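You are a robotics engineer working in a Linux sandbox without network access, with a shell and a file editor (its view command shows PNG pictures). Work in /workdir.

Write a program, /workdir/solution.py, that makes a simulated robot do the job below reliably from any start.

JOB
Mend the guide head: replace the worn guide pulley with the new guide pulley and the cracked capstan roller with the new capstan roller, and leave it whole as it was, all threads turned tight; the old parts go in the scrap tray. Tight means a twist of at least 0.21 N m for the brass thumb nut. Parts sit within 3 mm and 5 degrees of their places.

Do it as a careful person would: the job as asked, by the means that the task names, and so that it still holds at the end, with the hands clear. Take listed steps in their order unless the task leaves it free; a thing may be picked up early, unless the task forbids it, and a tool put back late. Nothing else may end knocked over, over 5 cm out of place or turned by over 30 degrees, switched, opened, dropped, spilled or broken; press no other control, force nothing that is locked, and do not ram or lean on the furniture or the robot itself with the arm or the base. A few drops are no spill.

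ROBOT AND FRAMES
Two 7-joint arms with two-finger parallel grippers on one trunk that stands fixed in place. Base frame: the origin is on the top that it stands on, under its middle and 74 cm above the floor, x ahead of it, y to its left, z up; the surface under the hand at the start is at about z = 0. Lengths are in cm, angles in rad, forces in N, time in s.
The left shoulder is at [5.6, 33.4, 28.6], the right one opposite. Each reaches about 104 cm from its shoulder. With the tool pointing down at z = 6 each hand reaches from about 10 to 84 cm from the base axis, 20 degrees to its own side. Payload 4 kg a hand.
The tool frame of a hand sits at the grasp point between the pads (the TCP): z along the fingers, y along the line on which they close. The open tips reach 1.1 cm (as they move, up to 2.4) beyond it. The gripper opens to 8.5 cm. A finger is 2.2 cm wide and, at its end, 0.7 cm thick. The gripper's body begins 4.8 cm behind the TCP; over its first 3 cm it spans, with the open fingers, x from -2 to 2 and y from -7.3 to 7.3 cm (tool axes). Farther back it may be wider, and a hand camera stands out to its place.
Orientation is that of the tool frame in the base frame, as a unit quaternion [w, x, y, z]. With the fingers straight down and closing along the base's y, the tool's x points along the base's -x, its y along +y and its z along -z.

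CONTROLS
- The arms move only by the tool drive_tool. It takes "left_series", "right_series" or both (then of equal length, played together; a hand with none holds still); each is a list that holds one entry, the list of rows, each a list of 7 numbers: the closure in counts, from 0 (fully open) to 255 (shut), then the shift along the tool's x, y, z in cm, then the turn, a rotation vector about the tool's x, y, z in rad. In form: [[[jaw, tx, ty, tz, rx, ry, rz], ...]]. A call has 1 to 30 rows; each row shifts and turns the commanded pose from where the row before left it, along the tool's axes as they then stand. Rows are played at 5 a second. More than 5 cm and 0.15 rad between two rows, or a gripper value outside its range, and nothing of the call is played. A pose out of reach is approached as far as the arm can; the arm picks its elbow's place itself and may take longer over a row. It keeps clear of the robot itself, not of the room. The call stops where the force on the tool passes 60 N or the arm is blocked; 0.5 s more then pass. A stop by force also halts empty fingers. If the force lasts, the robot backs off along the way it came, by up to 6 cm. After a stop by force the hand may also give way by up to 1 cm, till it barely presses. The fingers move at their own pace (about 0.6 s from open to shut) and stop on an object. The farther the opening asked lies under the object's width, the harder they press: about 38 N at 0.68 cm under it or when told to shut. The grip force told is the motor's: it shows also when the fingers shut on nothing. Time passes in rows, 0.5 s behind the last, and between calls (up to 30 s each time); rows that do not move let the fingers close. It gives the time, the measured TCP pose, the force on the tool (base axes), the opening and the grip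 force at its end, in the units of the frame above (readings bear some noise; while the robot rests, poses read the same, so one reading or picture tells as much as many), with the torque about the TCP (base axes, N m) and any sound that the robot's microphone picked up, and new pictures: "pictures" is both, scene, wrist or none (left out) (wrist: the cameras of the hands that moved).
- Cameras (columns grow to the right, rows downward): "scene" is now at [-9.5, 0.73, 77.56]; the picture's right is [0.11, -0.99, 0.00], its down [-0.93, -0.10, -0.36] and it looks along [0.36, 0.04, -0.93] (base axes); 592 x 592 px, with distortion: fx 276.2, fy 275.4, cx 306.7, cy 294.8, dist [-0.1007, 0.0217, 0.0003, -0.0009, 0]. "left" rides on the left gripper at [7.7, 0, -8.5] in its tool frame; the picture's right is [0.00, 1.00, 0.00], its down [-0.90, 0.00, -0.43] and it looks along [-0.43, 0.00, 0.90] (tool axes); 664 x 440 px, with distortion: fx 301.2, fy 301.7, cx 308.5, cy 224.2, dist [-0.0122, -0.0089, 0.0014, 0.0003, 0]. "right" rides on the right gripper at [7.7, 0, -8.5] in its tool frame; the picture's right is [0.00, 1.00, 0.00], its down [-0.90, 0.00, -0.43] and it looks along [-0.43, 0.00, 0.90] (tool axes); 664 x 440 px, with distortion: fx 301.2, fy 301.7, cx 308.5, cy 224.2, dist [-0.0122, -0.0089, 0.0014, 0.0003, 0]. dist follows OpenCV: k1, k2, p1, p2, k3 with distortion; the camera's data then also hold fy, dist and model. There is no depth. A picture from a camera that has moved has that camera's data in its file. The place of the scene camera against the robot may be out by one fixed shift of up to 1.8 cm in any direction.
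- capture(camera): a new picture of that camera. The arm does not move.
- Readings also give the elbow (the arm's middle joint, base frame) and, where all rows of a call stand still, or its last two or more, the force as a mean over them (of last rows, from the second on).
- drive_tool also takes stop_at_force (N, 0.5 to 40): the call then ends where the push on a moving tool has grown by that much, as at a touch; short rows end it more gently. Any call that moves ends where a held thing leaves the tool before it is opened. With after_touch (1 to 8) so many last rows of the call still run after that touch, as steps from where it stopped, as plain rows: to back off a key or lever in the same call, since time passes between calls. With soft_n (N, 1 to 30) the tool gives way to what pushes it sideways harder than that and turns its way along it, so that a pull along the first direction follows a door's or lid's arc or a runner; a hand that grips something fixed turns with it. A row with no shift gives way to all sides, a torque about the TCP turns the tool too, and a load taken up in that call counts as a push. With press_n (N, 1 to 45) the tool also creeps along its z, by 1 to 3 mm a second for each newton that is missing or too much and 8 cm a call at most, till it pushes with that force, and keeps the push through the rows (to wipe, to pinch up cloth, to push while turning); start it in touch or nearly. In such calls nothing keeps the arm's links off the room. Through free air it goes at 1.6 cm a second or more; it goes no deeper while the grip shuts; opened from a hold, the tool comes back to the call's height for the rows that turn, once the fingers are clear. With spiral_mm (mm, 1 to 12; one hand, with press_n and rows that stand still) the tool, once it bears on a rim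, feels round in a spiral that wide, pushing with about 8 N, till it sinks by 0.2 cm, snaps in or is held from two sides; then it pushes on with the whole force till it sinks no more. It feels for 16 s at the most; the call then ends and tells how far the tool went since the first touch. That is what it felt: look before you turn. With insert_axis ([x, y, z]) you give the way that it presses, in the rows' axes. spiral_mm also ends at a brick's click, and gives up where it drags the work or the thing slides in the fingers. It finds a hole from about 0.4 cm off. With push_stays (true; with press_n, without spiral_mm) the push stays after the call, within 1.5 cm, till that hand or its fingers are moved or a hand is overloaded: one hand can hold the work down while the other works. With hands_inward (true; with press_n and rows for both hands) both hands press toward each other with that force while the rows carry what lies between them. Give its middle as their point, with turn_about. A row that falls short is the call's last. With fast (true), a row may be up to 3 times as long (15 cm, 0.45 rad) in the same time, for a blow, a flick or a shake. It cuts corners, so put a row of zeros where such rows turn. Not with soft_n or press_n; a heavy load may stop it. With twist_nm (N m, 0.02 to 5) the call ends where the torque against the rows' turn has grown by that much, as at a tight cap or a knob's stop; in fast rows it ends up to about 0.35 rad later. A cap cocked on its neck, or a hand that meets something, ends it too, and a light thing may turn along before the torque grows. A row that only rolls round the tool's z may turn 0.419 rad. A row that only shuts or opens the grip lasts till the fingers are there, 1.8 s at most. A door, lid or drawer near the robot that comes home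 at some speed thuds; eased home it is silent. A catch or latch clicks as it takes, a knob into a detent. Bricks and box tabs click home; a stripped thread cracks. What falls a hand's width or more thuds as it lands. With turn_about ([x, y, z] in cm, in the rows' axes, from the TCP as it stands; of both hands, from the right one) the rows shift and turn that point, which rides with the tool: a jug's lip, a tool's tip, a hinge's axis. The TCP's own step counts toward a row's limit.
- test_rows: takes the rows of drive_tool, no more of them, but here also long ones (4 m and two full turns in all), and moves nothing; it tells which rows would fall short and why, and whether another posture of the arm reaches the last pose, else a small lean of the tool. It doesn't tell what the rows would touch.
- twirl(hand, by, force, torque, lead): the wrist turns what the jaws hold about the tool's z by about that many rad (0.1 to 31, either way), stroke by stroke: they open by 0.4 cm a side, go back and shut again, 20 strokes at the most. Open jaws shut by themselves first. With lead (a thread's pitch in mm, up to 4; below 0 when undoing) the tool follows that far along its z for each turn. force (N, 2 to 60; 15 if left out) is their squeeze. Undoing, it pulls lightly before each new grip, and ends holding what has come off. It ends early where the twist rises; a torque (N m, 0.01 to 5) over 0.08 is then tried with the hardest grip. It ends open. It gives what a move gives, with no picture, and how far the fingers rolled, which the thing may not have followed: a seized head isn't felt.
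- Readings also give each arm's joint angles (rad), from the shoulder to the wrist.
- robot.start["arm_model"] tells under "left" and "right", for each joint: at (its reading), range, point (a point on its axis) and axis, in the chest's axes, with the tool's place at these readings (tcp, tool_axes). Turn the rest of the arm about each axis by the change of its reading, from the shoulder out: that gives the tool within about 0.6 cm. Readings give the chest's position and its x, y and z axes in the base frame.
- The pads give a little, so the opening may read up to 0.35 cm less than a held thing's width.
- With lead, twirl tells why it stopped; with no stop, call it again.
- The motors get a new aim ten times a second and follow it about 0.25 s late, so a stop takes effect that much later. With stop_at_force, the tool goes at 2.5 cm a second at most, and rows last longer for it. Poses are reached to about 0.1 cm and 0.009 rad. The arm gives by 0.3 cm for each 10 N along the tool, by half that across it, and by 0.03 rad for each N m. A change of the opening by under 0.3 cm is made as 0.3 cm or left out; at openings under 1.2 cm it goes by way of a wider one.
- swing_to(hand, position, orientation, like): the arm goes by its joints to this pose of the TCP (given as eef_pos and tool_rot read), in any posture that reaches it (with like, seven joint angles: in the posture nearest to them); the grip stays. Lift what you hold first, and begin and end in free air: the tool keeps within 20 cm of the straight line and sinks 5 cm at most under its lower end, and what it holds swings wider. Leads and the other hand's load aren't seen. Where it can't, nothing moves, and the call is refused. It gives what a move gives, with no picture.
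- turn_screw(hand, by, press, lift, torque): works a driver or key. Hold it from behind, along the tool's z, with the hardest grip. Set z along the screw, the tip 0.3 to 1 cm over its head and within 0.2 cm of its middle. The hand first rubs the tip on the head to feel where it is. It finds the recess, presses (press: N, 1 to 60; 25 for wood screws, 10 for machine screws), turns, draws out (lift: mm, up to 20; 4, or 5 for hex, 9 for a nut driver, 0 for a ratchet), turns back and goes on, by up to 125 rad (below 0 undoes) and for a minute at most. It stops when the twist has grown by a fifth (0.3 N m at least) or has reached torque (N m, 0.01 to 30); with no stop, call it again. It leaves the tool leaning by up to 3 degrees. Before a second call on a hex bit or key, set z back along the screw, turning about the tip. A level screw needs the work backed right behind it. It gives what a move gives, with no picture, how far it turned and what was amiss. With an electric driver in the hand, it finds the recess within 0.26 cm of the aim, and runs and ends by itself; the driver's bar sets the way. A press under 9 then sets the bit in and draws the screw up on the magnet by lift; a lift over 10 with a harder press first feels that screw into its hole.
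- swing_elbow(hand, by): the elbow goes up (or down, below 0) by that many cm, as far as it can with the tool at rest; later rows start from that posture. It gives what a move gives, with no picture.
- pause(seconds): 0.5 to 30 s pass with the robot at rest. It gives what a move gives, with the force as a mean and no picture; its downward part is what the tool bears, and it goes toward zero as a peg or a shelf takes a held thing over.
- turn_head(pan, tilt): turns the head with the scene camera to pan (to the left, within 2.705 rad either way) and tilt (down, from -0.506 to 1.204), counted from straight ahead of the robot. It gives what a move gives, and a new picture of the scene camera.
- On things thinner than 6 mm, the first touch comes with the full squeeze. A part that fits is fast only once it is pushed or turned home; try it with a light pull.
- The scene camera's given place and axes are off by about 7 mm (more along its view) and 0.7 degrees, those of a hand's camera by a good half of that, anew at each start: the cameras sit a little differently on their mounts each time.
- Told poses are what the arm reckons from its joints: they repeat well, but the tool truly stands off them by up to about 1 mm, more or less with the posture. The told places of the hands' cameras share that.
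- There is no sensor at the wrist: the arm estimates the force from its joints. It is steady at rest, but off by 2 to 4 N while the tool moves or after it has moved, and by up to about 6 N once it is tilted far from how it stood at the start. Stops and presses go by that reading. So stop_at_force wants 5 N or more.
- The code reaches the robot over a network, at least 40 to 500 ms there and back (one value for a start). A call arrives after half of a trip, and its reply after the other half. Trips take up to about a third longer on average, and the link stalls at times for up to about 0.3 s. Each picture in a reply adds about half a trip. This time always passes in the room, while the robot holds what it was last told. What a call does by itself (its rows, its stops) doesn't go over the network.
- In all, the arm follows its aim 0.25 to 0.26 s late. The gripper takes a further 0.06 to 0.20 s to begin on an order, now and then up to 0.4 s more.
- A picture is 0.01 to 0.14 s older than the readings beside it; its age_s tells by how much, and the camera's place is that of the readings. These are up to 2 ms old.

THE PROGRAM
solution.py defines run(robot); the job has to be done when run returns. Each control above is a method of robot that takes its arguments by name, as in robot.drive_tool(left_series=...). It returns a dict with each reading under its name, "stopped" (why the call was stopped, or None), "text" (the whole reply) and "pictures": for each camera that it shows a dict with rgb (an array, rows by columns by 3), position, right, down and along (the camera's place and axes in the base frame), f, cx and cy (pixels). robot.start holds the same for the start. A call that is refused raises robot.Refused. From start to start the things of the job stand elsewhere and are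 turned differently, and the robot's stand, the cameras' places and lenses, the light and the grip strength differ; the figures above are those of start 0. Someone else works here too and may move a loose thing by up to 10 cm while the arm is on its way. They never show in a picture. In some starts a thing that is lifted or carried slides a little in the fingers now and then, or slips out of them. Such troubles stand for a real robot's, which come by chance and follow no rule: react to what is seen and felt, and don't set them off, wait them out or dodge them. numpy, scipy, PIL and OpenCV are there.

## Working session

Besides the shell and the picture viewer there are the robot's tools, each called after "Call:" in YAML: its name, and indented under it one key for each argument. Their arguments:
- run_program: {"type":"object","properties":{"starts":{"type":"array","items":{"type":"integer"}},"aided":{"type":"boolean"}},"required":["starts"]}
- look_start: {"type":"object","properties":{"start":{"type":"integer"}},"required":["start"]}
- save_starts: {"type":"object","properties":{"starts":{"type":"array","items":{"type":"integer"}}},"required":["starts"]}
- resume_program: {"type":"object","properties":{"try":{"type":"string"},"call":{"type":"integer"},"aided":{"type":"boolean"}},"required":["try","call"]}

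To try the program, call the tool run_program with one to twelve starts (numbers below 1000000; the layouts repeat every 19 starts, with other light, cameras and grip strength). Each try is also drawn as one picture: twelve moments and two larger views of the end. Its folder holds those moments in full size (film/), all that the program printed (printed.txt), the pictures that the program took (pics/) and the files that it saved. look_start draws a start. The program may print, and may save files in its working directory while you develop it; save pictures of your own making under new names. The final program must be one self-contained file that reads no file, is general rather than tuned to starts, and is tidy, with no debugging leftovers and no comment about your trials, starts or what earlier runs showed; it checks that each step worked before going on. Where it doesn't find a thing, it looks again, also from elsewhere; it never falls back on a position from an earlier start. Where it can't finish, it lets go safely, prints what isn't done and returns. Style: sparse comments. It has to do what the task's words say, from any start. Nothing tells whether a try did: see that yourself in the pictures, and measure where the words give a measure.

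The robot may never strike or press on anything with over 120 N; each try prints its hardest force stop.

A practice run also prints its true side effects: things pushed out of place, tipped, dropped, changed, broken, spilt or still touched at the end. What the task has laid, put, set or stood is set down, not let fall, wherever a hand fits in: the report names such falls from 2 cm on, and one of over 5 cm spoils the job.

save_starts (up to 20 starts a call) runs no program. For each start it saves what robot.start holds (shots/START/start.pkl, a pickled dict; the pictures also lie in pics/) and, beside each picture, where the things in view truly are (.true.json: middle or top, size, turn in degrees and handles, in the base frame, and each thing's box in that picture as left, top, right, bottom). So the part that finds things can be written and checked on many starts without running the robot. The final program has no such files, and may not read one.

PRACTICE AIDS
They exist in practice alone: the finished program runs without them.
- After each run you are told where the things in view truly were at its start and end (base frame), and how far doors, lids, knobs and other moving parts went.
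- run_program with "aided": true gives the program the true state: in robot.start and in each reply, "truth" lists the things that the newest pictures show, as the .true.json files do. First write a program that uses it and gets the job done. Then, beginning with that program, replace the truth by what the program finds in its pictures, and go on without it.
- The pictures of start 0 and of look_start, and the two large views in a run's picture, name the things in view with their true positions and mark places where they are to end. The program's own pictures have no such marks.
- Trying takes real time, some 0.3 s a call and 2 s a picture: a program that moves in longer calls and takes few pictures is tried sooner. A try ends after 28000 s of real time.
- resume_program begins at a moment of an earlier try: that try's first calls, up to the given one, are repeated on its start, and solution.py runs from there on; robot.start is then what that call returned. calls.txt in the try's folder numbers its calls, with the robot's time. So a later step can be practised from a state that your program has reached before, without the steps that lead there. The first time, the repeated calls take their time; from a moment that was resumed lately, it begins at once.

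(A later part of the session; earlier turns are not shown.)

View /workdir/pics/all_r.png

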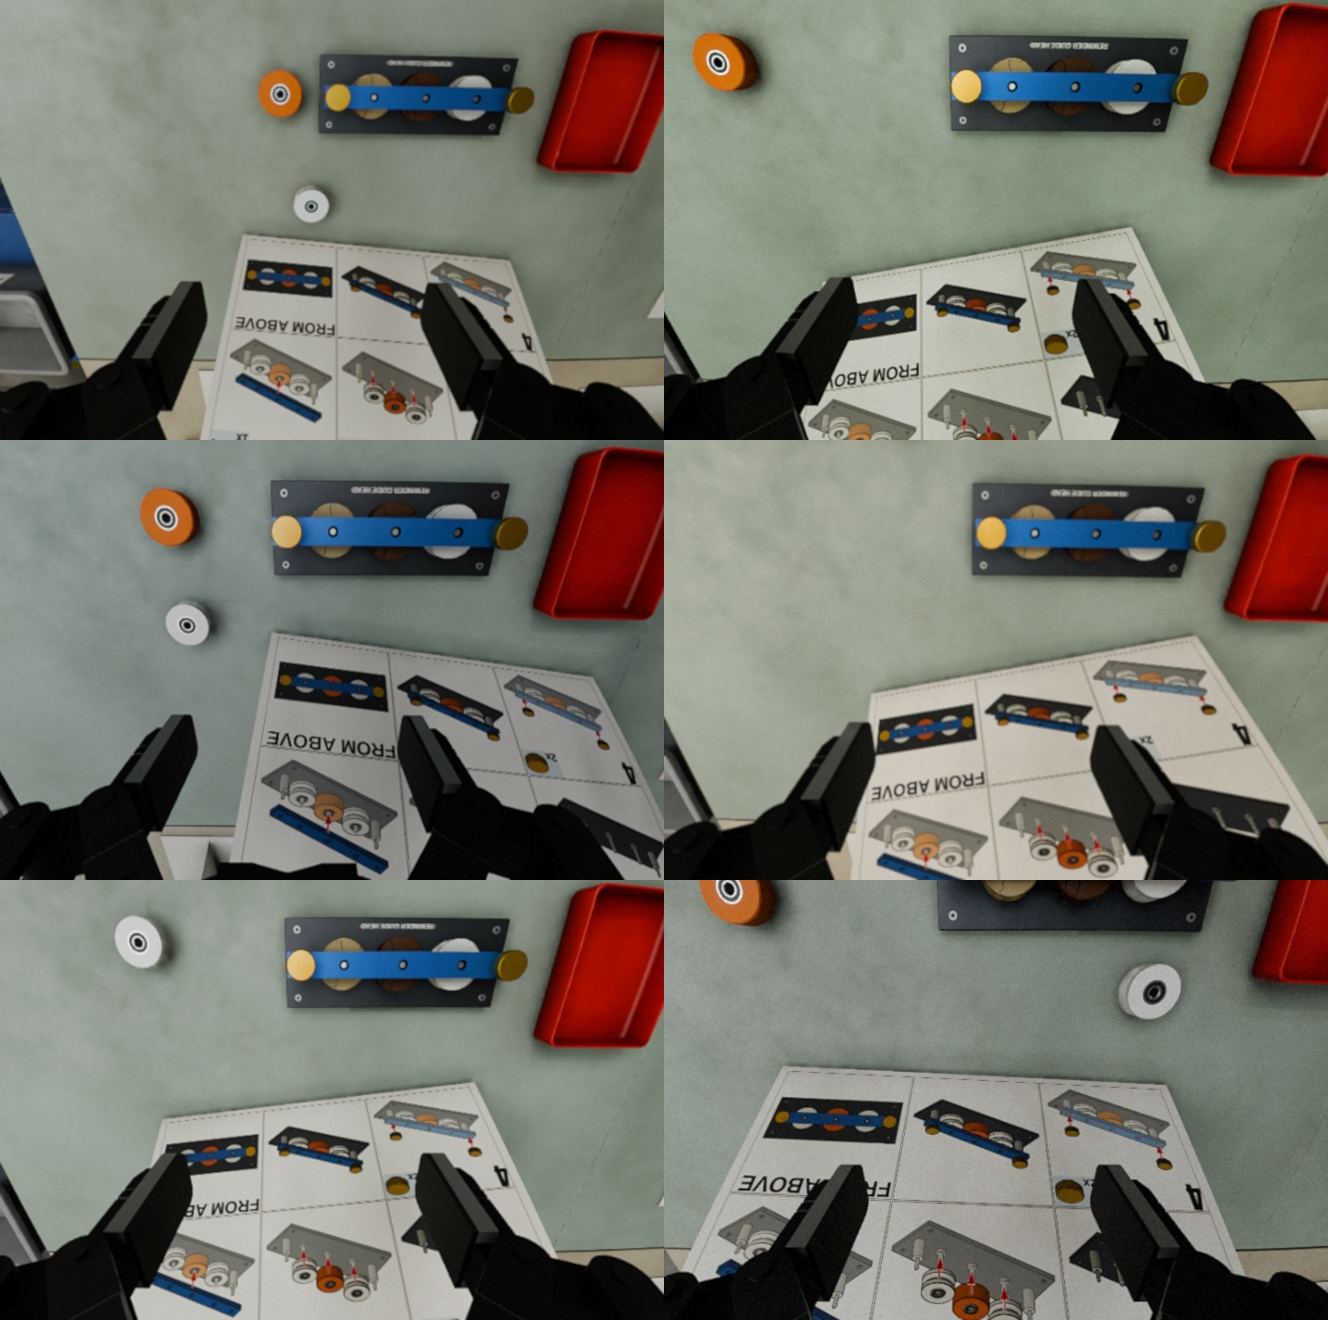

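```bash
cd /workdir; mkdir -p dev; cat > dev/lib0.py <<'E'
import numpy as np, cv2, pickle
from scipy.spatial.transform import Rotation as Rot
np.set_printoptions(precision=3, suppress=True, linewidth=160)

def down(yaw):
    c, s = np.cos(yaw), np.sin(yaw)
    return np.array([[-c, -s, 0], [-s, c, 0], [0, 0, -1.0]])

class Arm:
    def __init__(self, robot, hand):
        self.robot, self.hand = robot, hand
        self.jaw = 0
        self.note(robot.start)
    def note(self, r):
        self.r = r
        h = self.hand
        self.p = np.array(r[h + '_eef_pos'], float)
        w, x, y, z = r[h + '_tool_rot']
        self.R = Rot.from_quat([x, y, z, w]).as_matrix()
        self.width = r[h + '_width']; self.force = np.array(r[h + '_force']); self.grip = r[h+'_grip_force']
        return r
    def rows(self, p, R, step=4.5, turn=0.14, jaw=None):
        jaw = self.jaw if jaw is None else jaw
        d = np.array(p, float) - self.p
        rv = Rot.from_matrix(self.R.T @ R).as_rotvec()
        n = max(1, int(np.ceil(max(np.linalg.norm(d) / step, np.linalg.norm(rv) / turn))))
        out = []
        for i in range(n):
            Ri = self.R @ Rot.from_rotvec(rv * i / n).as_matrix()
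            out.append([jaw] + list(map(float, Ri.T @ d / n)) + list(map(float, rv / n)))
        return out
    def drive(self, rows, **kw):
        for i in range(0, len(rows), 30):
            r = self.note(self.robot.drive_tool(**{self.hand + '_series': [rows[i:i + 30]]}, **kw))
            if r['stopped']: print('  STOPPED', r['stopped']); break
        return r
    def go(self, p, R=None, step=4.5, jaw=None, **kw):
        if jaw is not None: self.jaw = jaw
        R = self.R if R is None else R
        r = self.drive(self.rows(p, R, step), **kw)
        print('go', np.array(p), '->', self.p, 'rot err', Rot.from_matrix(self.R.T @ R).as_rotvec(), 'F', self.force, 'w', self.width, self.grip, 't', r['t'])
        return r
    def setjaw(self, jaw):
        self.jaw = jaw
        r = self.drive([[jaw, 0, 0, 0, 0, 0, 0]])
        print('jaw', jaw, 'w', self.width, 'g', self.grip, 'p', self.p, 'F', self.force)
        return r
    def snap(self):
        r = self.note(self.robot.capture(camera=self.hand)) if False else self.robot.capture(camera=self.hand)
        return r

def things(r, name):
    return [t for t in r['truth'] if t['name'] == name and 'centre' in t]
E
cat > solution.py <<'E'
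import sys; sys.path.insert(0,'/workdir/dev')
from lib0 import *
def run(robot):
    print(type(robot.start['truth']), str(robot.start['truth'])[:300])
    print([a for a in dir(robot) if not a.startswith('_')])
    A = Arm(robot,'right')
    A.go([30.5,5,20],down(0))
    r=A.snap(); print(r.keys()); print(r['text'])
    A.go([30.5,-5,11],down(0)); A.snap()
    A.go([30.5,-5,11],down(np.pi/2)); A.snap()
    for j in (0,40,80,120,160,200,230,255): A.setjaw(j)
    A.snap()
    A.setjaw(0)
    A.go([30.5,-5,11],down(np.pi/2))
    A.go([30.5,-5,11],down(np.pi/2))
    A.go([30.3,-11.5,8],down(0)); A.snap()
    A.go([44.6,-7.6,8],down(0)); A.snap()
    A.go([36,2,26],down(0))
    R=down(0)@Rot.from_rotvec([0,-0.5,0]).as_matrix()
    A.go([36,2,26],R); r=A.snap()
    print(A.r['text'])
E
```

```text
(no output)
```

Call:
run_program:
  starts: [0]
  aided: true

```text
start 0: the program ran to its end; ended at 28 s after 25 calls; force stops 0; side effects: none; picture: runs/002_start0/film.png
truly, at the start (base frame, cm): guide pulley middle [30.5, 10.8, 2.3], turned -90.0 degrees; capstan roller middle [30.3, -11.5, 1.1], turned -94.0 degrees; guide pulley middle [44.6, -7.6, 1.1], turned 57.0 degrees; bridge bar middle [30.5, 5.0, 4.1], turned -90.0 degrees; brass thumb nut middle [30.5, 15.0, 5.3], turned -90.0 degrees; brass thumb nut middle [30.5, -5.0, 5.3], turned -90.0 degrees; worn guide pulley middle [30.5, -0.8, 2.3], turned -90.0 degrees; cracked capstan roller middle [30.5, 5.0, 2.3], turned -90.0 degrees; scrap tray top [31.0, 29.0, 0.4], turned -90.0 degrees; scrap tray middle [31.0, 29.0, 1.8], turned -90.0 degrees; clamp knob middle [34.0, 51.5, 1.0], turned 0.0 degrees; unpolished connector middle [24.0, 47.1, 3.6], turned -90.0 degrees; guide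 head plate middle [30.5, 5.0, 2.7], turned -90.0 degrees; leaflet middle [61.6, 2.1, 13.3], turned -96.0 degrees; unpolished connector middle [24.0, 56.7, 3.6], turned -90.0 degrees; brass collar middle [34.0, 60.5, 0.6], turned 0.0 degrees
truly, at the end (base frame, cm): guide pulley middle [30.5, 10.8, 2.3], turned -90.0 degrees; capstan roller middle [30.3, -11.5, 1.1], turned -94.0 degrees; guide pulley middle [44.6, -7.6, 1.1], turned 57.0 degrees; bridge bar middle [30.5, 5.0, 4.1], turned -90.0 degrees; brass thumb nut middle [30.5, 15.0, 5.3], turned -90.0 degrees; brass thumb nut middle [30.5, -5.0, 5.3], turned -90.0 degrees; worn guide pulley middle [30.5, -0.8, 2.3], turned -90.0 degrees; cracked capstan roller middle [30.5, 5.0, 2.3], turned -90.0 degrees; scrap tray top [31.0, 29.0, 0.4], turned -90.0 degrees; guide head plate middle [30.5, 5.0, 2.7], turned -90.0 degrees; scrap tray middle [31.0, 29.0, 1.8], turned -90.0 degrees; leaflet middle [61.6, 2.1, 13.3], turned -96.0 degrees; clamp knob middle [34.0, 51.5, 1.0], turned 0.0 degrees; unpolished connector middle [24.0, 47.1, 3.6], turned -90.0 degrees; unpolished connector middle [24.0, 56.7, 3.6], turned -90.0 degrees; brass collar middle [34.0, 60.5, 0.6], turned 0.0 degrees
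.4]}, {'name': 'capstan roller', 'centre': [30.3, -11.5, 1.1], 'size': [5.2, 5.1, 2.2], 'yaw': -94.0, 'tilt': 0, 'foot_top_z': [0.0, 2.2]}, {'name': 'guide pulley', 'centre':
['Refused', 'start']
go [30.5  5.  20. ] -> [30.57  4.95 20.07] rot err [0. 0. 0.] F [-0.1 -0.4  1.7] w 8.51 0.0 t 2.5
dict_keys(['stopped', 'text', 'taken', 'truth', 'pictures'])
taken
go [30.5 -5.  11. ] -> [30.5  -4.87 11.  ] rot err [0. 0. 0.] F [0.3 0.2 1.5] w 8.51 0.0 t 4.5
go [30.5 -5.  11. ] -> [30.42 -5.09 10.96] rot err [0.    0.003 0.003] F [0.3 1.2 3.1] w 8.51 0.1 t 8.3
jaw 0 w 8.51 g 0.2 p [30.42 -5.08 10.96] F [0.4 1.1 3.1]
jaw 40 w 7.25 g 0.1 p [30.42 -5.08 10.96] F [0.4 1.2 3.2]
jaw 80 w 5.85 g 0.0 p [30.42 -5.08 10.96] F [0.4 1.2 3.2]
jaw 120 w 4.51 g 0.1 p [30.42 -5.08 10.95] F [0.3 1.1 3.1]
jaw 160 w 3.25 g 0.0 p [30.42 -5.08 10.95] F [0.3 1.1 3.2]
jaw 200 w 1.85 g 0.0 p [30.42 -5.08 10.95] F [0.4 1.2 3.1]
jaw 230 w 0.84 g 0.2 p [30.42 -5.08 10.95] F [0.3 1.1 3.2]
jaw 255 w 0.0 g 29.9 p [30.42 -5.08 10.95] F [0.3 1.2 3.2]
jaw 0 w 8.51 g 0.1 p [30.42 -5.08 10.94] F [0.4 1.3 3.2]
go [30.5 -5.  11. ] -> [30.51 -5.1  11.05] rot err [0.001 0.001 0.003] F [ 0.8 -0.1  2.5] w 8.51 0.1 t 19.1
go [30.5 -5.  11. ] -> [30.45 -4.9  11.01] rot err [-0.    -0.003 -0.006] F [0.8 0.6 2.5] w 8.51 0.0 t 19.8
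go [ 30.3 -11.5   8. ] -> [ 30.35 -11.56   7.99] rot err [-0.004  0.002 -0.006] F [-0.5  1.   1.2] w 8.51 0.1 t 22.8
go [44.6 -7.6  8. ] -> [44.65 -7.4   8.  ] rot err [ 0.004 -0.004  0.006] F [0.7 0.4 1.6] w 8.51 0.1 t 24.2
go [36  2 26] -> [35.94  1.87 25.93] rot err [-0.002  0.008 -0.002] F [0.3 0.8 1.8] w 8.51 0.1 t 26.6
go [36  2 26] -> [35.97  2.02 25.95] rot err [0.003 0.001 0.005] F [0.2 2.3 0.4] w 8.51 0.1 t 28.1
t: 28.1
left_eef_pos: [44.68, 30.97, 25.78]
left_tool_rot: [0.001, -0.001, 1.0, 0.0]
left_force: [0.0, -0.1, 0.1]
left_moment: [0.01, 0.01, 0.0]
left_width: 8.51
left_grip_force: 0.1
left_joint angles: [-0.82, 0.614, -1.396, 1.721, 0.621, 1.346, 2.445]
left_elbow: [21.4, 51.09, 63.3]
right_eef_pos: [35.97, 2.02, 25.95]
right_tool_rot: [0.248, -0.003, 0.969, 0.001]
right_force: [0.2, 2.3, 0.4]
right_moment: [-0.43, -0.2, 0.09]
right_width: 8.51
right_grip_force: 0.1
right_joint angles: [0.604, 0.354, -0.733, 1.822, 0.841, 1.066, 1.428]
right_elbow: [18.1, -25.51, 68.2]
right joints allow a turn about the tool's z of: [4.712, -1.745]
chest position: [-0.01, -0.01, 28.59]
chest axes: [[1.0, 0.0, 0.0], [0.0, 1.0, 0.0], [0.0, 0.0, 1.0]]
head pan, tilt: [0.112, 1.201]
```

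```bash
cd /workdir; ls runs/002_start0 runs/002_start0/pics; cat runs/002_start0/calls.txt | head -30; python3 -c "
import cv2,glob,numpy as np
f=sorted(glob.glob('runs/002_start0/pics/*right.png'))[1:]
ims=[cv2.imread(x) for x in f][1:]
cv2.imwrite('pics/m.png',np.vstack([np.hstack(ims[i*2:i*2+2]) for i in range(3)]))
"
```

```text
runs/002_start0:
calls.txt
film
film.png
pics
printed.txt
solution.py

runs/002_start0/pics:
000_left.json
000_left.png
000_right.json
000_right.png
000_scene.json
000_scene.png
002_right.json
002_right.png
004_right.json
004_right.png
007_right.json
007_right.png
017_right.json
017_right.png
023_right.json
023_right.png
026_right.json
026_right.png
029_right.json
029_right.png
1 2.5 s drive_tool
2 2.5 s capture
3 4.5 s drive_tool
4 4.5 s capture
5 8.3 s drive_tool
6 8.3 s capture
7 9.1 s drive_tool
8 10.1 s drive_tool
9 11.2 s drive_tool
10 12.6 s drive_tool
11 13.6 s drive_tool
12 14.7 s drive_tool
13 15.7 s drive_tool
14 16.6 s drive_tool
15 16.7 s capture
16 18.3 s drive_tool
17 19.1 s drive_tool
18 19.8 s drive_tool
19 22.8 s drive_tool
20 22.8 s capture
21 24.2 s drive_tool
22 24.3 s capture
23 26.6 s drive_tool
24 28.1 s drive_tool
25 28.2 s capture
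```

View /workdir/pics/m.png

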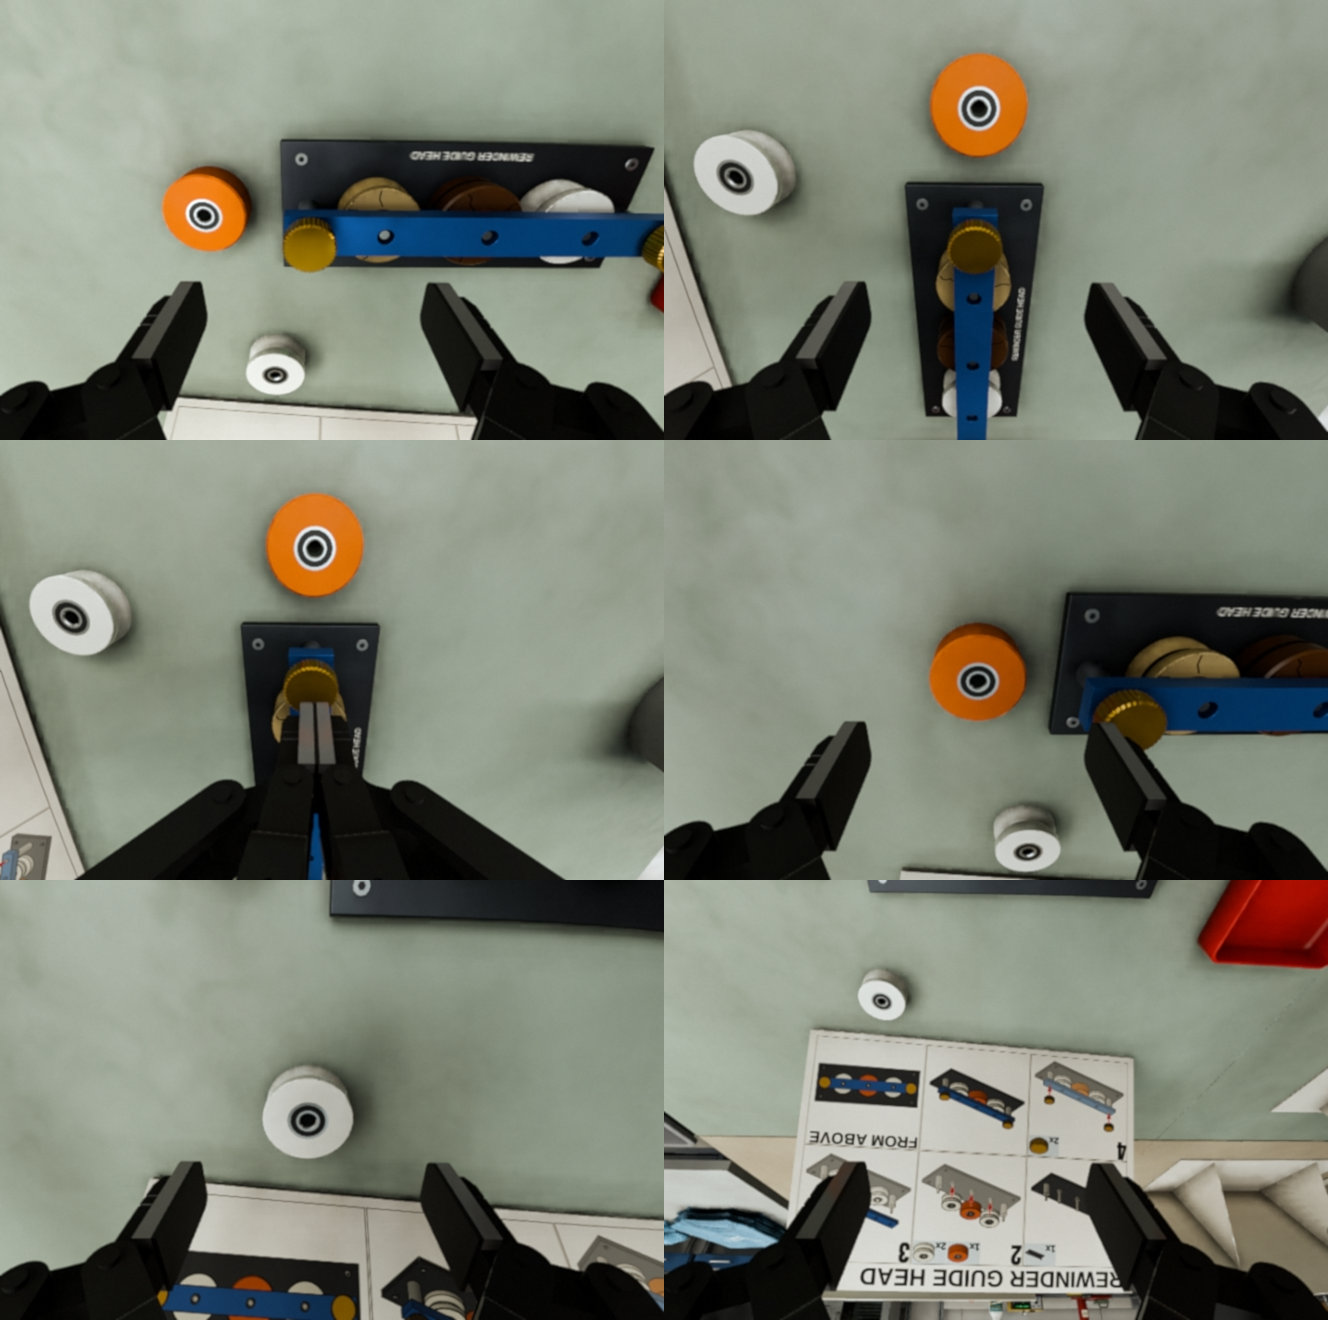

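```bash
cd /workdir; cat > solution.py <<'E'
import sys; sys.path.insert(0,'/workdir/dev')
from lib0 import *
def short(r):
    return ' | '.join(l for l in r['text'].split('\n') if not l.startswith(('left','chest','head','right_elbow','right_joint')))
def run(robot):
    A = Arm(robot,'right')
    A.go([20,-12,8],down(0))
    for k in range(3):
        for s in (1,-1):
            A.drive([[0,0,3*s,0,0,0,0]]); print(s,A.p)
    for s in [1]*6+[-1]*6:
        A.drive([[0,0,.05*s,0,0,0,0]]); print(s,A.p,A.force)
    for s in [1]*5+[-1]*5:
        A.drive([[0,.05*s,0,0,0,0,0]]); print(s,A.p,A.force)
    for j in (0,100,170):
        A.go([20,-12,3.5],down(0),jaw=j)
        r=A.go([20,-12,0.0],down(0),step=0.2,stop_at_force=6)
        print(short(r))
    A.go([20,-12,12],down(0),jaw=120)
    A.go([30.5,-5,12],down(0))
    A.go([30.5,-5,7.25],down(0),step=2)
    A.snap()
    r=A.note(robot.twirl(hand='right',by=-6.28,lead=-1.0,force=25)); print(short(r))
    r=A.snap(); print(things(r,'brass thumb nut'))
    r=A.note(robot.twirl(hand='right',by=-12.56,lead=-1.0,force=25)); print(short(r))
    r=A.snap(); print(things(r,'brass thumb nut'))
E
```

```text
(no output)
```

Call:
run_program:
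  starts: [0]
  aided: true

```text
start 0: the program ran to its end; ended at 150 s after 43 calls; force stops 0; side effects: none; picture: runs/003_start0/film.png
truly, at the start (base frame, cm): guide pulley middle [30.5, 10.8, 2.3], turned -90.0 degrees; capstan roller middle [30.3, -11.5, 1.1], turned -94.0 degrees; guide pulley middle [44.6, -7.6, 1.1], turned 57.0 degrees; bridge bar middle [30.5, 5.0, 4.1], turned -90.0 degrees; brass thumb nut middle [30.5, 15.0, 5.3], turned -90.0 degrees; brass thumb nut middle [30.5, -5.0, 5.3], turned -90.0 degrees; worn guide pulley middle [30.5, -0.8, 2.3], turned -90.0 degrees; cracked capstan roller middle [30.5, 5.0, 2.3], turned -90.0 degrees; scrap tray top [31.0, 29.0, 0.4], turned -90.0 degrees; scrap tray middle [31.0, 29.0, 1.8], turned -90.0 degrees; clamp knob middle [34.0, 51.5, 1.0], turned 0.0 degrees; unpolished connector middle [24.0, 47.1, 3.6], turned -90.0 degrees; guide head plate middle [30.5, 5.0, 2.7], turned -90.0 degrees; leaflet middle [61.6, 2.1, 13.3], turned -96.0 degrees; unpolished connector middle [24.0, 56.7, 3.6], turned -90.0 degrees; brass collar middle [34.0, 60.5, 0.6], turned 0.0 degrees
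truly, at the end (base frame, cm): guide pulley middle [30.5, 10.8, 2.3], turned -90.0 degrees; capstan roller middle [30.3, -11.5, 1.1], turned -94.0 degrees; guide pulley middle [44.6, -7.6, 1.1], turned 57.0 degrees; bridge bar middle [30.5, 5.0, 4.1], turned -90.0 degrees; brass thumb nut middle [30.5, 15.0, 5.3], turned -90.0 degrees; brass thumb nut middle [30.6, -5.0, 5.6], turned -91.0 degrees; worn guide pulley middle [30.5, -0.8, 2.3], turned -90.0 degrees; cracked capstan roller middle [30.5, 5.0, 2.3], turned -90.0 degrees; scrap tray top [31.0, 29.0, 0.4], turned -90.0 degrees; guide head plate middle [30.5, 5.0, 2.7], turned -90.0 degrees; scrap tray middle [31.0, 29.0, 1.8], turned -90.0 degrees; leaflet middle [61.6, 2.1, 13.3], turned -96.0 degrees; clamp knob middle [34.0, 51.5, 1.0], turned 0.0 degrees; unpolished connector middle [24.0, 47.1, 3.6], turned -90.0 degrees; unpolished connector middle [24.0, 56.7, 3.6], turned -90.0 degrees; brass collar middle [34.0, 60.5, 0.6], turned 0.0 degrees
grip_force: 0.1 | right joints allow a turn about the tool's z of: [6.283, -2.269] | stopped in row 9 (right hand): the force on the tool changed by as much as was asked; the commanded pose now lies on the row's line, as far along as the tool got
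go [ 20.  -12.    3.5] -> [ 20.08 -12.     3.5 ] rot err [0.    0.002 0.002] F [0.  0.8 2.7] w 2.83 0.1 t 34.3
  STOPPED stopped in row 8 (right hand): the force on the tool changed by as much as was asked; the commanded pose now lies on the row's line, as far along as the tool got
go [ 20. -12.   0.] -> [ 20.06 -11.95   2.37] rot err [0.    0.002 0.002] F [1.2 0.1 2.5] w 2.83 0.0 t 36.5
t: 36.5 | right_eef_pos: [20.06, -11.95, 2.37] | right_tool_rot: [0.001, -0.001, 1.0, 0.0] | right_force: [1.2, 0.1, 2.5] | right_moment: [-0.28, 0.14, 0.17] | right_width: 2.83 | right_grip_force: 0.0 | right joints allow a turn about the tool's z of: [6.283, -2.269] | stopped in row 8 (right hand): the force on the tool changed by as much as was asked; the commanded pose now lies on the row's line, as far along as the tool got
go [ 20 -12  12] -> [ 20.   -12.    11.99] rot err [ 0.002 -0.002 -0.006] F [-0.7  0.7  1.4] w 4.51 0.0 t 37.6
go [30.5 -5.  12. ] -> [30.46 -5.   11.92] rot err [-0.002 -0.004  0.002] F [1.8 1.1 0.7] w 4.51 0.0 t 39.6
go [30.5  -5.    7.25] -> [30.48 -5.04  7.27] rot err [-0.002 -0.004  0.002] F [1.2 0.2 1.5] w 4.51 0.1 t 41.0
t: 78.9 | right_eef_pos: [30.53, -5.03, 7.43] | right_tool_rot: [0.004, 0.001, 1.0, 0.003] | right_force: [1.1, 1.8, 1.7] | right_mean force: [1.08, 1.77, 1.64] | right_moment: [-0.39, 0.04, 0.19] | right_width: 4.17 | right_grip_force: 0.1 | fingers rolled: -6.283 | strokes: 4
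[{'name': 'brass thumb nut', 'centre': [30.5, 15.0, 5.3], 'size': [2.8, 2.8, 1.5], 'yaw': -90.0, 'tilt': 0, 'foot_top_z': [4.6, 6.1]}, {'name': 'brass thumb nut', 'centre': [30.5, -5.0, 5.4], 'size': [2.8, 2.8, 1.5], 'yaw': -90.0, 'tilt': 0, 'foot_top_z': [4.7, 6.2]}]
t: 150.4 | right_eef_pos: [30.53, -5.06, 7.6] | right_tool_rot: [0.004, 0.003, 1.0, 0.011] | right_force: [-0.7, 1.3, 1.4] | right_mean force: [-0.64, 1.33, 1.44] | right_moment: [-0.34, -0.23, 0.22] | right_width: 4.2 | right_grip_force: 0.0 | fingers rolled: -12.566 | strokes: 6
[{'name': 'brass thumb nut', 'centre': [30.5, 15.0, 5.3], 'size': [2.8, 2.8, 1.5], 'yaw': -90.0, 'tilt': 0, 'foot_top_z': [4.6, 6.1]}, {'name': 'brass thumb nut', 'centre': [30.6, -5.0, 5.6], 'size': [2.8, 2.8, 1.5], 'yaw': -91.0, 'tilt': 0, 'foot_top_z': [4.9, 6.4]}]
```

```bash
cd /workdir; cat $(ls -d runs/* | tail -1)/printed.txt
```

```text
go [ 20 -12   8] -> [ 20.08 -11.96   8.05] rot err [0. 0. 0.] F [0.5 2.1 2.5] w 8.51 0.0 t 2.9
1 [20.11 -8.99  8.01]
-1 [ 19.99 -11.96   7.98]
1 [20.   -9.03  8.  ]
-1 [ 20.01 -11.94   7.98]
1 [20.03 -8.97  7.98]
-1 [ 20.09 -11.96   7.96]
1 [ 20.07 -11.92   7.95] [0.8 1.6 2.3]
1 [ 20.07 -11.92   7.95] [0.8 1.6 2.2]
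1 [ 20.07 -11.84   8.06] [0.4 0.7 2.1]
1 [ 20.07 -11.84   8.05] [0.3 0.7 2. ]
1 [ 20.02 -11.73   8.04] [0.  0.4 2.5]
1 [ 20.03 -11.74   8.03] [0.  0.3 2.6]
-1 [ 20.03 -11.73   8.04] [0.  0.3 2.5]
-1 [ 20.05 -11.84   8.04] [ 0.5 -0.2  1.8]
-1 [ 20.05 -11.83   8.05] [ 0.4 -0.2  1.7]
-1 [ 20.08 -11.95   8.03] [0.2 0.7 1.2]
-1 [ 20.08 -11.94   8.04] [0.1 0.8 1.2]
-1 [ 20.07 -11.94   8.04] [0.1 0.8 1.2]
1 [ 19.98 -12.04   8.03] [1.2 0.2 2.1]
1 [ 19.99 -12.04   8.03] [1.1 0.2 2.1]
1 [ 19.86 -11.96   8.04] [1.  0.9 1.9]
1 [ 19.87 -11.97   8.04] [1.  0.8 1.9]
1 [ 19.76 -11.98   8.03] [0.7 0.8 2.7]
-1 [ 19.89 -11.97   8.03] [0.3 1.5 1.2]
-1 [ 19.88 -11.98   8.02] [0.2 1.5 1.1]
-1 [ 20.01 -11.95   8.02] [0.1 1.9 3. ]
-1 [ 20.   -11.95   8.01] [0.1 2.  2.8]
-1 [ 20.07 -12.05   8.02] [1.1 1.2 3.3]
go [ 20.  -12.    3.5] -> [ 19.94 -11.97   3.47] rot err [ 0.    -0.002  0.   ] F [0.6 1.3 0.9] w 8.51 0.1 t 25.9
  STOPPED stopped in row 15 (right hand): the force on the tool changed by as much as was asked; the commanded pose now lies on the row's line, as far along as the tool got
go [ 20. -12.   0.] -> [ 19.97 -11.92   1.08] rot err [0. 0. 0.] F [0.9 0.9 3.4] w 8.51 0.6 t 29.4
t: 29.4 | right_eef_pos: [19.97, -11.92, 1.08] | right_tool_rot: [0.0, 0.0, 1.0, 0.0] | right_force: [0.9, 0.9, 3.4] | right_moment: [-0.27, -0.23, 0.25] | right_width: 8.51 | right_grip_force: 0.6 | right joints allow a turn about the tool's z of: [6.283, -2.269] | stopped in row 15 (right hand): the force on the tool changed by as much as was asked; the commanded pose now lies on the row's line, as far along as the tool got
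go [ 20.  -12.    3.5] -> [ 20.06 -12.08   3.54] rot err [0.    0.002 0.   ] F [0.3 0.4 1.8] w 5.24 0.0 t 30.6
  STOPPED stopped in row 9 (right hand): the force on the tool changed by as much as was asked; the commanded pose now lies on the row's line, as far along as the tool got
go [ 20. -12.   0.] -> [ 19.95 -12.05   2.04] rot err [0.    0.002 0.002] F [ 1.1 -0.5  2.5] w 5.24 0.1 t 33.0
t: 33.0 | right_eef_pos: [19.95, -12.05, 2.04] | right_tool_rot: [0.001, -0.001, 1.0, 0.0] | right_force: [1.1, -0.5, 2.5] | right_moment: [-0.01, -0.08, 0.19] | right_width: 5.24 | right_grip_force: 0.1 | right joints allow a turn about the tool's z of: [6.283, -2.269] | stopped in row 9 (right hand): the force on the tool changed by as much as was asked; the commanded pose now lies on the row's line, as far along as the tool got
go [ 20.  -12.    3.5] -> [ 20.08 -12.     3.5 ] rot err [0.    0.002 0.002] F [0.  0.8 2.7] w 2.83 0.1 t 34.3
  STOPPED stopped in row 8 (right hand): the force on the tool changed by as much as was asked; the commanded pose now lies on the row's line, as far along as the tool got
go [ 20. -12.   0.] -> [ 20.06 -11.95   2.37] rot err [0.    0.002 0.002] F [1.2 0.1 2.5] w 2.83 0.0 t 36.5
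t: 36.5 | right_eef_pos: [20.06, -11.95, 2.37] | right_tool_rot: [0.001, -0.001, 1.0, 0.0] | right_force: [1.2, 0.1, 2.5] | right_moment: [-0.28, 0.14, 0.17] | right_width: 2.83 | right_grip_force: 0.0 | right joints allow a turn about the tool's z of: [6.283, -2.269] | stopped in row 8 (right hand): the force on the tool changed by as much as was asked; the commanded pose now lies on the row's line, as far along as the tool got
go [ 20 -12  12] -> [ 20.   -12.    11.99] rot err [ 0.002 -0.002 -0.006] F [-0.7  0.7  1.4] w 4.51 0.0 t 37.6
go [30.5 -5.  12. ] -> [30.46 -5.   11.92] rot err [-0.002 -0.004  0.002] F [1.8 1.1 0.7] w 4.51 0.0 t 39.6
go [30.5  -5.    7.25] -> [30.48 -5.04  7.27] rot err [-0.002 -0.004  0.002] F [1.2 0.2 1.5] w 4.51 0.1 t 41.0
t: 78.9 | right_eef_pos: [30.53, -5.03, 7.43] | right_tool_rot: [0.004, 0.001, 1.0, 0.003] | right_force: [1.1, 1.8, 1.7] | right_mean force: [1.08, 1.77, 1.64] | right_moment: [-0.39, 0.04, 0.19] | right_width: 4.17 | right_grip_force: 0.1 | fingers rolled: -6.283 | strokes: 4
[{'name': 'brass thumb nut', 'centre': [30.5, 15.0, 5.3], 'size': [2.8, 2.8, 1.5], 'yaw': -90.0, 'tilt': 0, 'foot_top_z': [4.6, 6.1]}, {'name': 'brass thumb nut', 'centre': [30.5, -5.0, 5.4], 'size': [2.8, 2.8, 1.5], 'yaw': -90.0, 'tilt': 0, 'foot_top_z': [4.7, 6.2]}]
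t: 150.4 | right_eef_pos: [30.53, -5.06, 7.6] | right_tool_rot: [0.004, 0.003, 1.0, 0.011] | right_force: [-0.7, 1.3, 1.4] | right_mean force: [-0.64, 1.33, 1.44] | right_moment: [-0.34, -0.23, 0.22] | right_width: 4.2 | right_grip_force: 0.0 | fingers rolled: -12.566 | strokes: 6
[{'name': 'brass thumb nut', 'centre': [30.5, 15.0, 5.3], 'size': [2.8, 2.8, 1.5], 'yaw': -90.0, 'tilt': 0, 'foot_top_z': [4.6, 6.1]}, {'name': 'brass thumb nut', 'centre': [30.6, -5.0, 5.6], 'size': [2.8, 2.8, 1.5], 'yaw': -91.0, 'tilt': 0, 'foot_top_z': [4.9, 6.4]}]
```

```bash
cd /workdir; cat >> dev/lib0.py <<'E'

def short(r):
    return ' | '.join(l for l in r['text'].split('\n') if not l.startswith(('left','chest','head','right_elbow','right_joint','right joints')))
def tr(r,name): print('   TRUE',[(t['centre'],t['yaw'],t['tilt'],t['foot_top_z']) for t in things(r,name)])
E
cat > solution.py <<'E'
import sys,time; sys.path.insert(0,'/workdir/dev')
from lib0 import *
def run(robot):
    A = Arm(robot,'right'); A.jaw=130
    for k in range(6):
        t0=time.time()
        r=A.note(robot.twirl(hand='right',by=-6.28,lead=-1.0,force=25)); print(short(r), time.time()-t0)
        r=A.snap(); tr(r,'brass thumb nut')
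        if A.width<3.2: break
    A.jaw=255
    A.go(A.p+[0,0,3],step=1)
    r=A.snap(); tr(r,'brass thumb nut')
    A.go(A.p+[0,-4,2],step=1)
    r=A.snap(); tr(r,'brass thumb nut')
E
tail -5 runs/003_start0/calls.txt
```

```text
39 41.0 s capture
40 78.9 s twirl
41 78.9 s capture
42 150.4 s twirl
43 150.4 s capture
```

Call:
resume_program:
  try: "003_start0"
  call: 42
  aided: true

```text
start 0: the program ran to its end; ended at 458 s after 16 calls; force stops 0; side effects: none; picture: runs/004_start0/film.png
truly, at the start (base frame, cm): guide pulley middle [30.5, 10.8, 2.3], turned -90.0 degrees; capstan roller middle [30.3, -11.5, 1.1], turned -94.0 degrees; guide pulley middle [44.6, -7.6, 1.1], turned 57.0 degrees; bridge bar middle [30.5, 5.0, 4.1], turned -90.0 degrees; brass thumb nut middle [30.5, 15.0, 5.3], turned -90.0 degrees; brass thumb nut middle [30.5, -5.0, 5.3], turned -90.0 degrees; worn guide pulley middle [30.5, -0.8, 2.3], turned -90.0 degrees; cracked capstan roller middle [30.5, 5.0, 2.3], turned -90.0 degrees; scrap tray top [31.0, 29.0, 0.4], turned -90.0 degrees; scrap tray middle [31.0, 29.0, 1.8], turned -90.0 degrees; clamp knob middle [34.0, 51.5, 1.0], turned 0.0 degrees; unpolished connector middle [24.0, 47.1, 3.6], turned -90.0 degrees; guide head plate middle [30.5, 5.0, 2.7], turned -90.0 degrees; leaflet middle [61.6, 2.1, 13.3], turned -96.0 degrees; unpolished connector middle [24.0, 56.7, 3.6], turned -90.0 degrees; brass collar middle [34.0, 60.5, 0.6], turned 0.0 degrees
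truly, at the end (base frame, cm): guide pulley middle [30.5, 10.7, 2.3], turned -88.0 degrees; capstan roller middle [30.3, -11.5, 1.1], turned -94.0 degrees; guide pulley middle [44.6, -7.6, 1.1], turned 57.0 degrees; bridge bar middle [30.6, 4.9, 4.1], turned -88.0 degrees; brass thumb nut middle [30.3, 14.9, 5.3], turned -88.0 degrees; brass thumb nut middle [30.9, -5.1, 5.9], turned -176.0 degrees; worn guide pulley middle [30.8, -0.9, 2.3], turned -88.0 degrees; cracked capstan roller middle [30.6, 4.9, 2.3], turned -88.0 degrees; scrap tray top [31.0, 29.0, 0.4], turned -90.0 degrees; guide head plate middle [30.6, 4.9, 2.7], turned -88.0 degrees; scrap tray middle [31.0, 29.0, 1.8], turned -90.0 degrees; leaflet middle [61.6, 2.1, 13.3], turned -96.0 degrees; clamp knob middle [34.0, 51.5, 1.0], turned 0.0 degrees; unpolished connector middle [24.0, 47.1, 3.6], turned -90.0 degrees; unpolished connector middle [24.0, 56.7, 3.6], turned -90.0 degrees; brass collar middle [34.0, 60.5, 0.6], turned 0.0 degrees
ool_rot: [0.007, 0.01, 1.0, 0.017] | right_force: [0.1, 0.9, 1.7] | right_mean force: [0.14, 1.0, 1.78] | right_moment: [-0.22, -0.11, 0.21] | right_width: 4.2 | right_grip_force: 0.0 | fingers rolled: -6.283 | strokes: 4 36.18757963180542
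   TRUE [([30.5, 15.0, 5.3], -90.0, 0, [4.6, 6.1]), ([30.6, -5.0, 5.8], -91.0, 0, [5.1, 6.6])]
t: 264.2 | right_eef_pos: [30.61, -5.12, 8.03] | right_tool_rot: [0.006, 0.011, 1.0, 0.021] | right_force: [-0.6, -0.8, 1.8] | right_mean force: [-0.52, -0.83, 1.82] | right_moment: [-0.14, -0.26, 0.26] | right_width: 4.2 | right_grip_force: 0.0 | fingers rolled: -6.283 | strokes: 4 35.60195255279541
   TRUE [([30.5, 15.0, 5.3], -90.0, 0, [4.6, 6.1]), ([30.6, -5.0, 5.9], -90.0, 0, [5.2, 6.7])]
t: 311.0 | right_eef_pos: [30.6, -5.11, 8.28] | right_tool_rot: [0.002, 0.026, 0.999, 0.024] | right_force: [-0.6, 0.4, 1.2] | right_mean force: [-0.64, 0.34, 1.26] | right_moment: [0.03, -0.08, 0.06] | right_width: 4.17 | right_grip_force: 0.1 | fingers rolled: -6.283 | strokes: 6 44.783610582351685
   TRUE [([30.5, 15.0, 5.3], -90.0, 0, [4.6, 6.1]), ([30.6, -5.0, 5.9], -178.0, 0, [5.2, 6.7])]
t: 372.6 | right_eef_pos: [30.71, -5.15, 8.42] | right_tool_rot: [-0.002, 0.257, 0.966, 0.029] | right_force: [-0.6, -0.3, 2.0] | right_mean force: [-0.53, -0.26, 2.0] | right_moment: [-0.05, -0.23, 0.3] | right_width: 4.2 | right_grip_force: 0.0 | fingers rolled: -5.864 | strokes: 8 62.667776584625244
   TRUE [([30.5, 15.0, 5.3], -89.0, 0, [4.6, 6.1]), ([30.7, -5.0, 5.9], -177.0, 0, [5.2, 6.7])]
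t: 454.8 | right_eef_pos: [30.66, -4.99, 9.14] | right_tool_rot: [-0.017, 0.72, 0.694, 0.025] | right_force: [-0.1, -0.3, 1.9] | right_mean force: [-1.04, -0.11, 3.17] | right_moment: [-0.01, -0.09, 0.15] | right_width: 0.0 | right_grip_force: 27.5 | fingers rolled: -6.039 | strokes: 9 | stopped: the grip shut on nothing 92.09967279434204
   TRUE [([30.3, 14.9, 5.3], -88.0, 0, [4.6, 6.1]), ([30.9, -5.1, 5.9], -176.0, 0, [5.2, 6.7])]
  STOPPED stopped in row 3 (right hand): the held thing left the tool; the commanded pose is now the measured one
go [30.66 -4.99 12.14] -> [30.63 -4.94 11.28] rot err [ 0.001 -0.001  0.   ] F [-0.7  0.5  1.4] w 0.0 30.8 t 455.8
   TRUE [([30.3, 14.9, 5.3], -88.0, 0, [4.6, 6.1]), ([30.9, -5.1, 5.9], -176.0, 0, [5.2, 6.7])]
go [30.63 -8.94 13.28] -> [30.62 -8.96 13.31] rot err [-0.001  0.001 -0.   ] F [0.  1.  2.6] w 0.0 30.3 t 457.6
   TRUE [([30.3, 14.9, 5.3], -88.0, 0, [4.6, 6.1]), ([30.9, -5.1, 5.9], -176.0, 0, [5.2, 6.7])]
```

```bash
cd /workdir; cat $(ls -d runs/* | tail -1)/printed.txt; ls $(ls -d runs/* | tail -1)/pics
```

```text
t: 188.1 | right_eef_pos: [30.54, -5.08, 7.79] | right_tool_rot: [0.004, 0.005, 1.0, 0.016] | right_force: [0.2, -0.7, 0.2] | right_mean force: [0.14, -0.67, 0.16] | right_moment: [0.14, -0.05, 0.31] | right_width: 4.2 | right_grip_force: 0.1 | fingers rolled: -6.283 | strokes: 4 39.72563982009888
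   TRUE [([30.5, 15.0, 5.3], -90.0, 0, [4.6, 6.1]), ([30.6, -5.0, 5.7], -91.0, 0, [5.0, 6.5])]
t: 226.2 | right_eef_pos: [30.59, -5.11, 7.86] | right_tool_rot: [0.007, 0.01, 1.0, 0.017] | right_force: [0.1, 0.9, 1.7] | right_mean force: [0.14, 1.0, 1.78] | right_moment: [-0.22, -0.11, 0.21] | right_width: 4.2 | right_grip_force: 0.0 | fingers rolled: -6.283 | strokes: 4 36.18757963180542
   TRUE [([30.5, 15.0, 5.3], -90.0, 0, [4.6, 6.1]), ([30.6, -5.0, 5.8], -91.0, 0, [5.1, 6.6])]
t: 264.2 | right_eef_pos: [30.61, -5.12, 8.03] | right_tool_rot: [0.006, 0.011, 1.0, 0.021] | right_force: [-0.6, -0.8, 1.8] | right_mean force: [-0.52, -0.83, 1.82] | right_moment: [-0.14, -0.26, 0.26] | right_width: 4.2 | right_grip_force: 0.0 | fingers rolled: -6.283 | strokes: 4 35.60195255279541
   TRUE [([30.5, 15.0, 5.3], -90.0, 0, [4.6, 6.1]), ([30.6, -5.0, 5.9], -90.0, 0, [5.2, 6.7])]
t: 311.0 | right_eef_pos: [30.6, -5.11, 8.28] | right_tool_rot: [0.002, 0.026, 0.999, 0.024] | right_force: [-0.6, 0.4, 1.2] | right_mean force: [-0.64, 0.34, 1.26] | right_moment: [0.03, -0.08, 0.06] | right_width: 4.17 | right_grip_force: 0.1 | fingers rolled: -6.283 | strokes: 6 44.783610582351685
   TRUE [([30.5, 15.0, 5.3], -90.0, 0, [4.6, 6.1]), ([30.6, -5.0, 5.9], -178.0, 0, [5.2, 6.7])]
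t: 372.6 | right_eef_pos: [30.71, -5.15, 8.42] | right_tool_rot: [-0.002, 0.257, 0.966, 0.029] | right_force: [-0.6, -0.3, 2.0] | right_mean force: [-0.53, -0.26, 2.0] | right_moment: [-0.05, -0.23, 0.3] | right_width: 4.2 | right_grip_force: 0.0 | fingers rolled: -5.864 | strokes: 8 62.667776584625244
   TRUE [([30.5, 15.0, 5.3], -89.0, 0, [4.6, 6.1]), ([30.7, -5.0, 5.9], -177.0, 0, [5.2, 6.7])]
t: 454.8 | right_eef_pos: [30.66, -4.99, 9.14] | right_tool_rot: [-0.017, 0.72, 0.694, 0.025] | right_force: [-0.1, -0.3, 1.9] | right_mean force: [-1.04, -0.11, 3.17] | right_moment: [-0.01, -0.09, 0.15] | right_width: 0.0 | right_grip_force: 27.5 | fingers rolled: -6.039 | strokes: 9 | stopped: the grip shut on nothing 92.09967279434204
   TRUE [([30.3, 14.9, 5.3], -88.0, 0, [4.6, 6.1]), ([30.9, -5.1, 5.9], -176.0, 0, [5.2, 6.7])]
  STOPPED stopped in row 3 (right hand): the held thing left the tool; the commanded pose is now the measured one
go [30.66 -4.99 12.14] -> [30.63 -4.94 11.28] rot err [ 0.001 -0.001  0.   ] F [-0.7  0.5  1.4] w 0.0 30.8 t 455.8
   TRUE [([30.3, 14.9, 5.3], -88.0, 0, [4.6, 6.1]), ([30.9, -5.1, 5.9], -176.0, 0, [5.2, 6.7])]
go [30.63 -8.94 13.28] -> [30.62 -8.96 13.31] rot err [-0.001  0.001 -0.   ] F [0.  1.  2.6] w 0.0 30.3 t 457.6
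   TRUE [([30.3, 14.9, 5.3], -88.0, 0, [4.6, 6.1]), ([30.9, -5.1, 5.9], -176.0, 0, [5.2, 6.7])]
054_right.json
054_right.png
057_right.json
057_right.png
060_right.json
060_right.png
063_right.json
063_right.png
066_right.json
066_right.png
069_right.json
069_right.png
071_right.json
071_right.png
073_right.json
073_right.png
```

```bash
cd /workdir; cat > dev/mont.py <<'E'
import cv2,glob,numpy as np,sys
# usage: mont.py out cols x0 y0 x1 y1 scale files...
out,cols=sys.argv[1],int(sys.argv[2]); x0,y0,x1,y1=map(int,sys.argv[3:7]); sc=float(sys.argv[7])
ims=[]
for f in sys.argv[8:]:
    im=cv2.imread(f)[y0:y1,x0:x1]
    im=cv2.resize(im,None,fx=sc,fy=sc,interpolation=cv2.INTER_CUBIC if sc>1 else cv2.INTER_AREA)
    cv2.putText(im,f.split('/')[-1][:-4],(3,14),0,0.45,(0,0,255),1); ims.append(im)
while len(ims)%cols: ims.append(np.zeros_like(ims[0]))
cv2.imwrite(out,np.vstack([np.hstack(ims[i:i+cols]) for i in range(0,len(ims),cols)]))
E
python3 dev/mont.py pics/m.png 4 210 150 420 400 1.6 runs/004_start0/pics/*right.png
```

```text
(no output)
```

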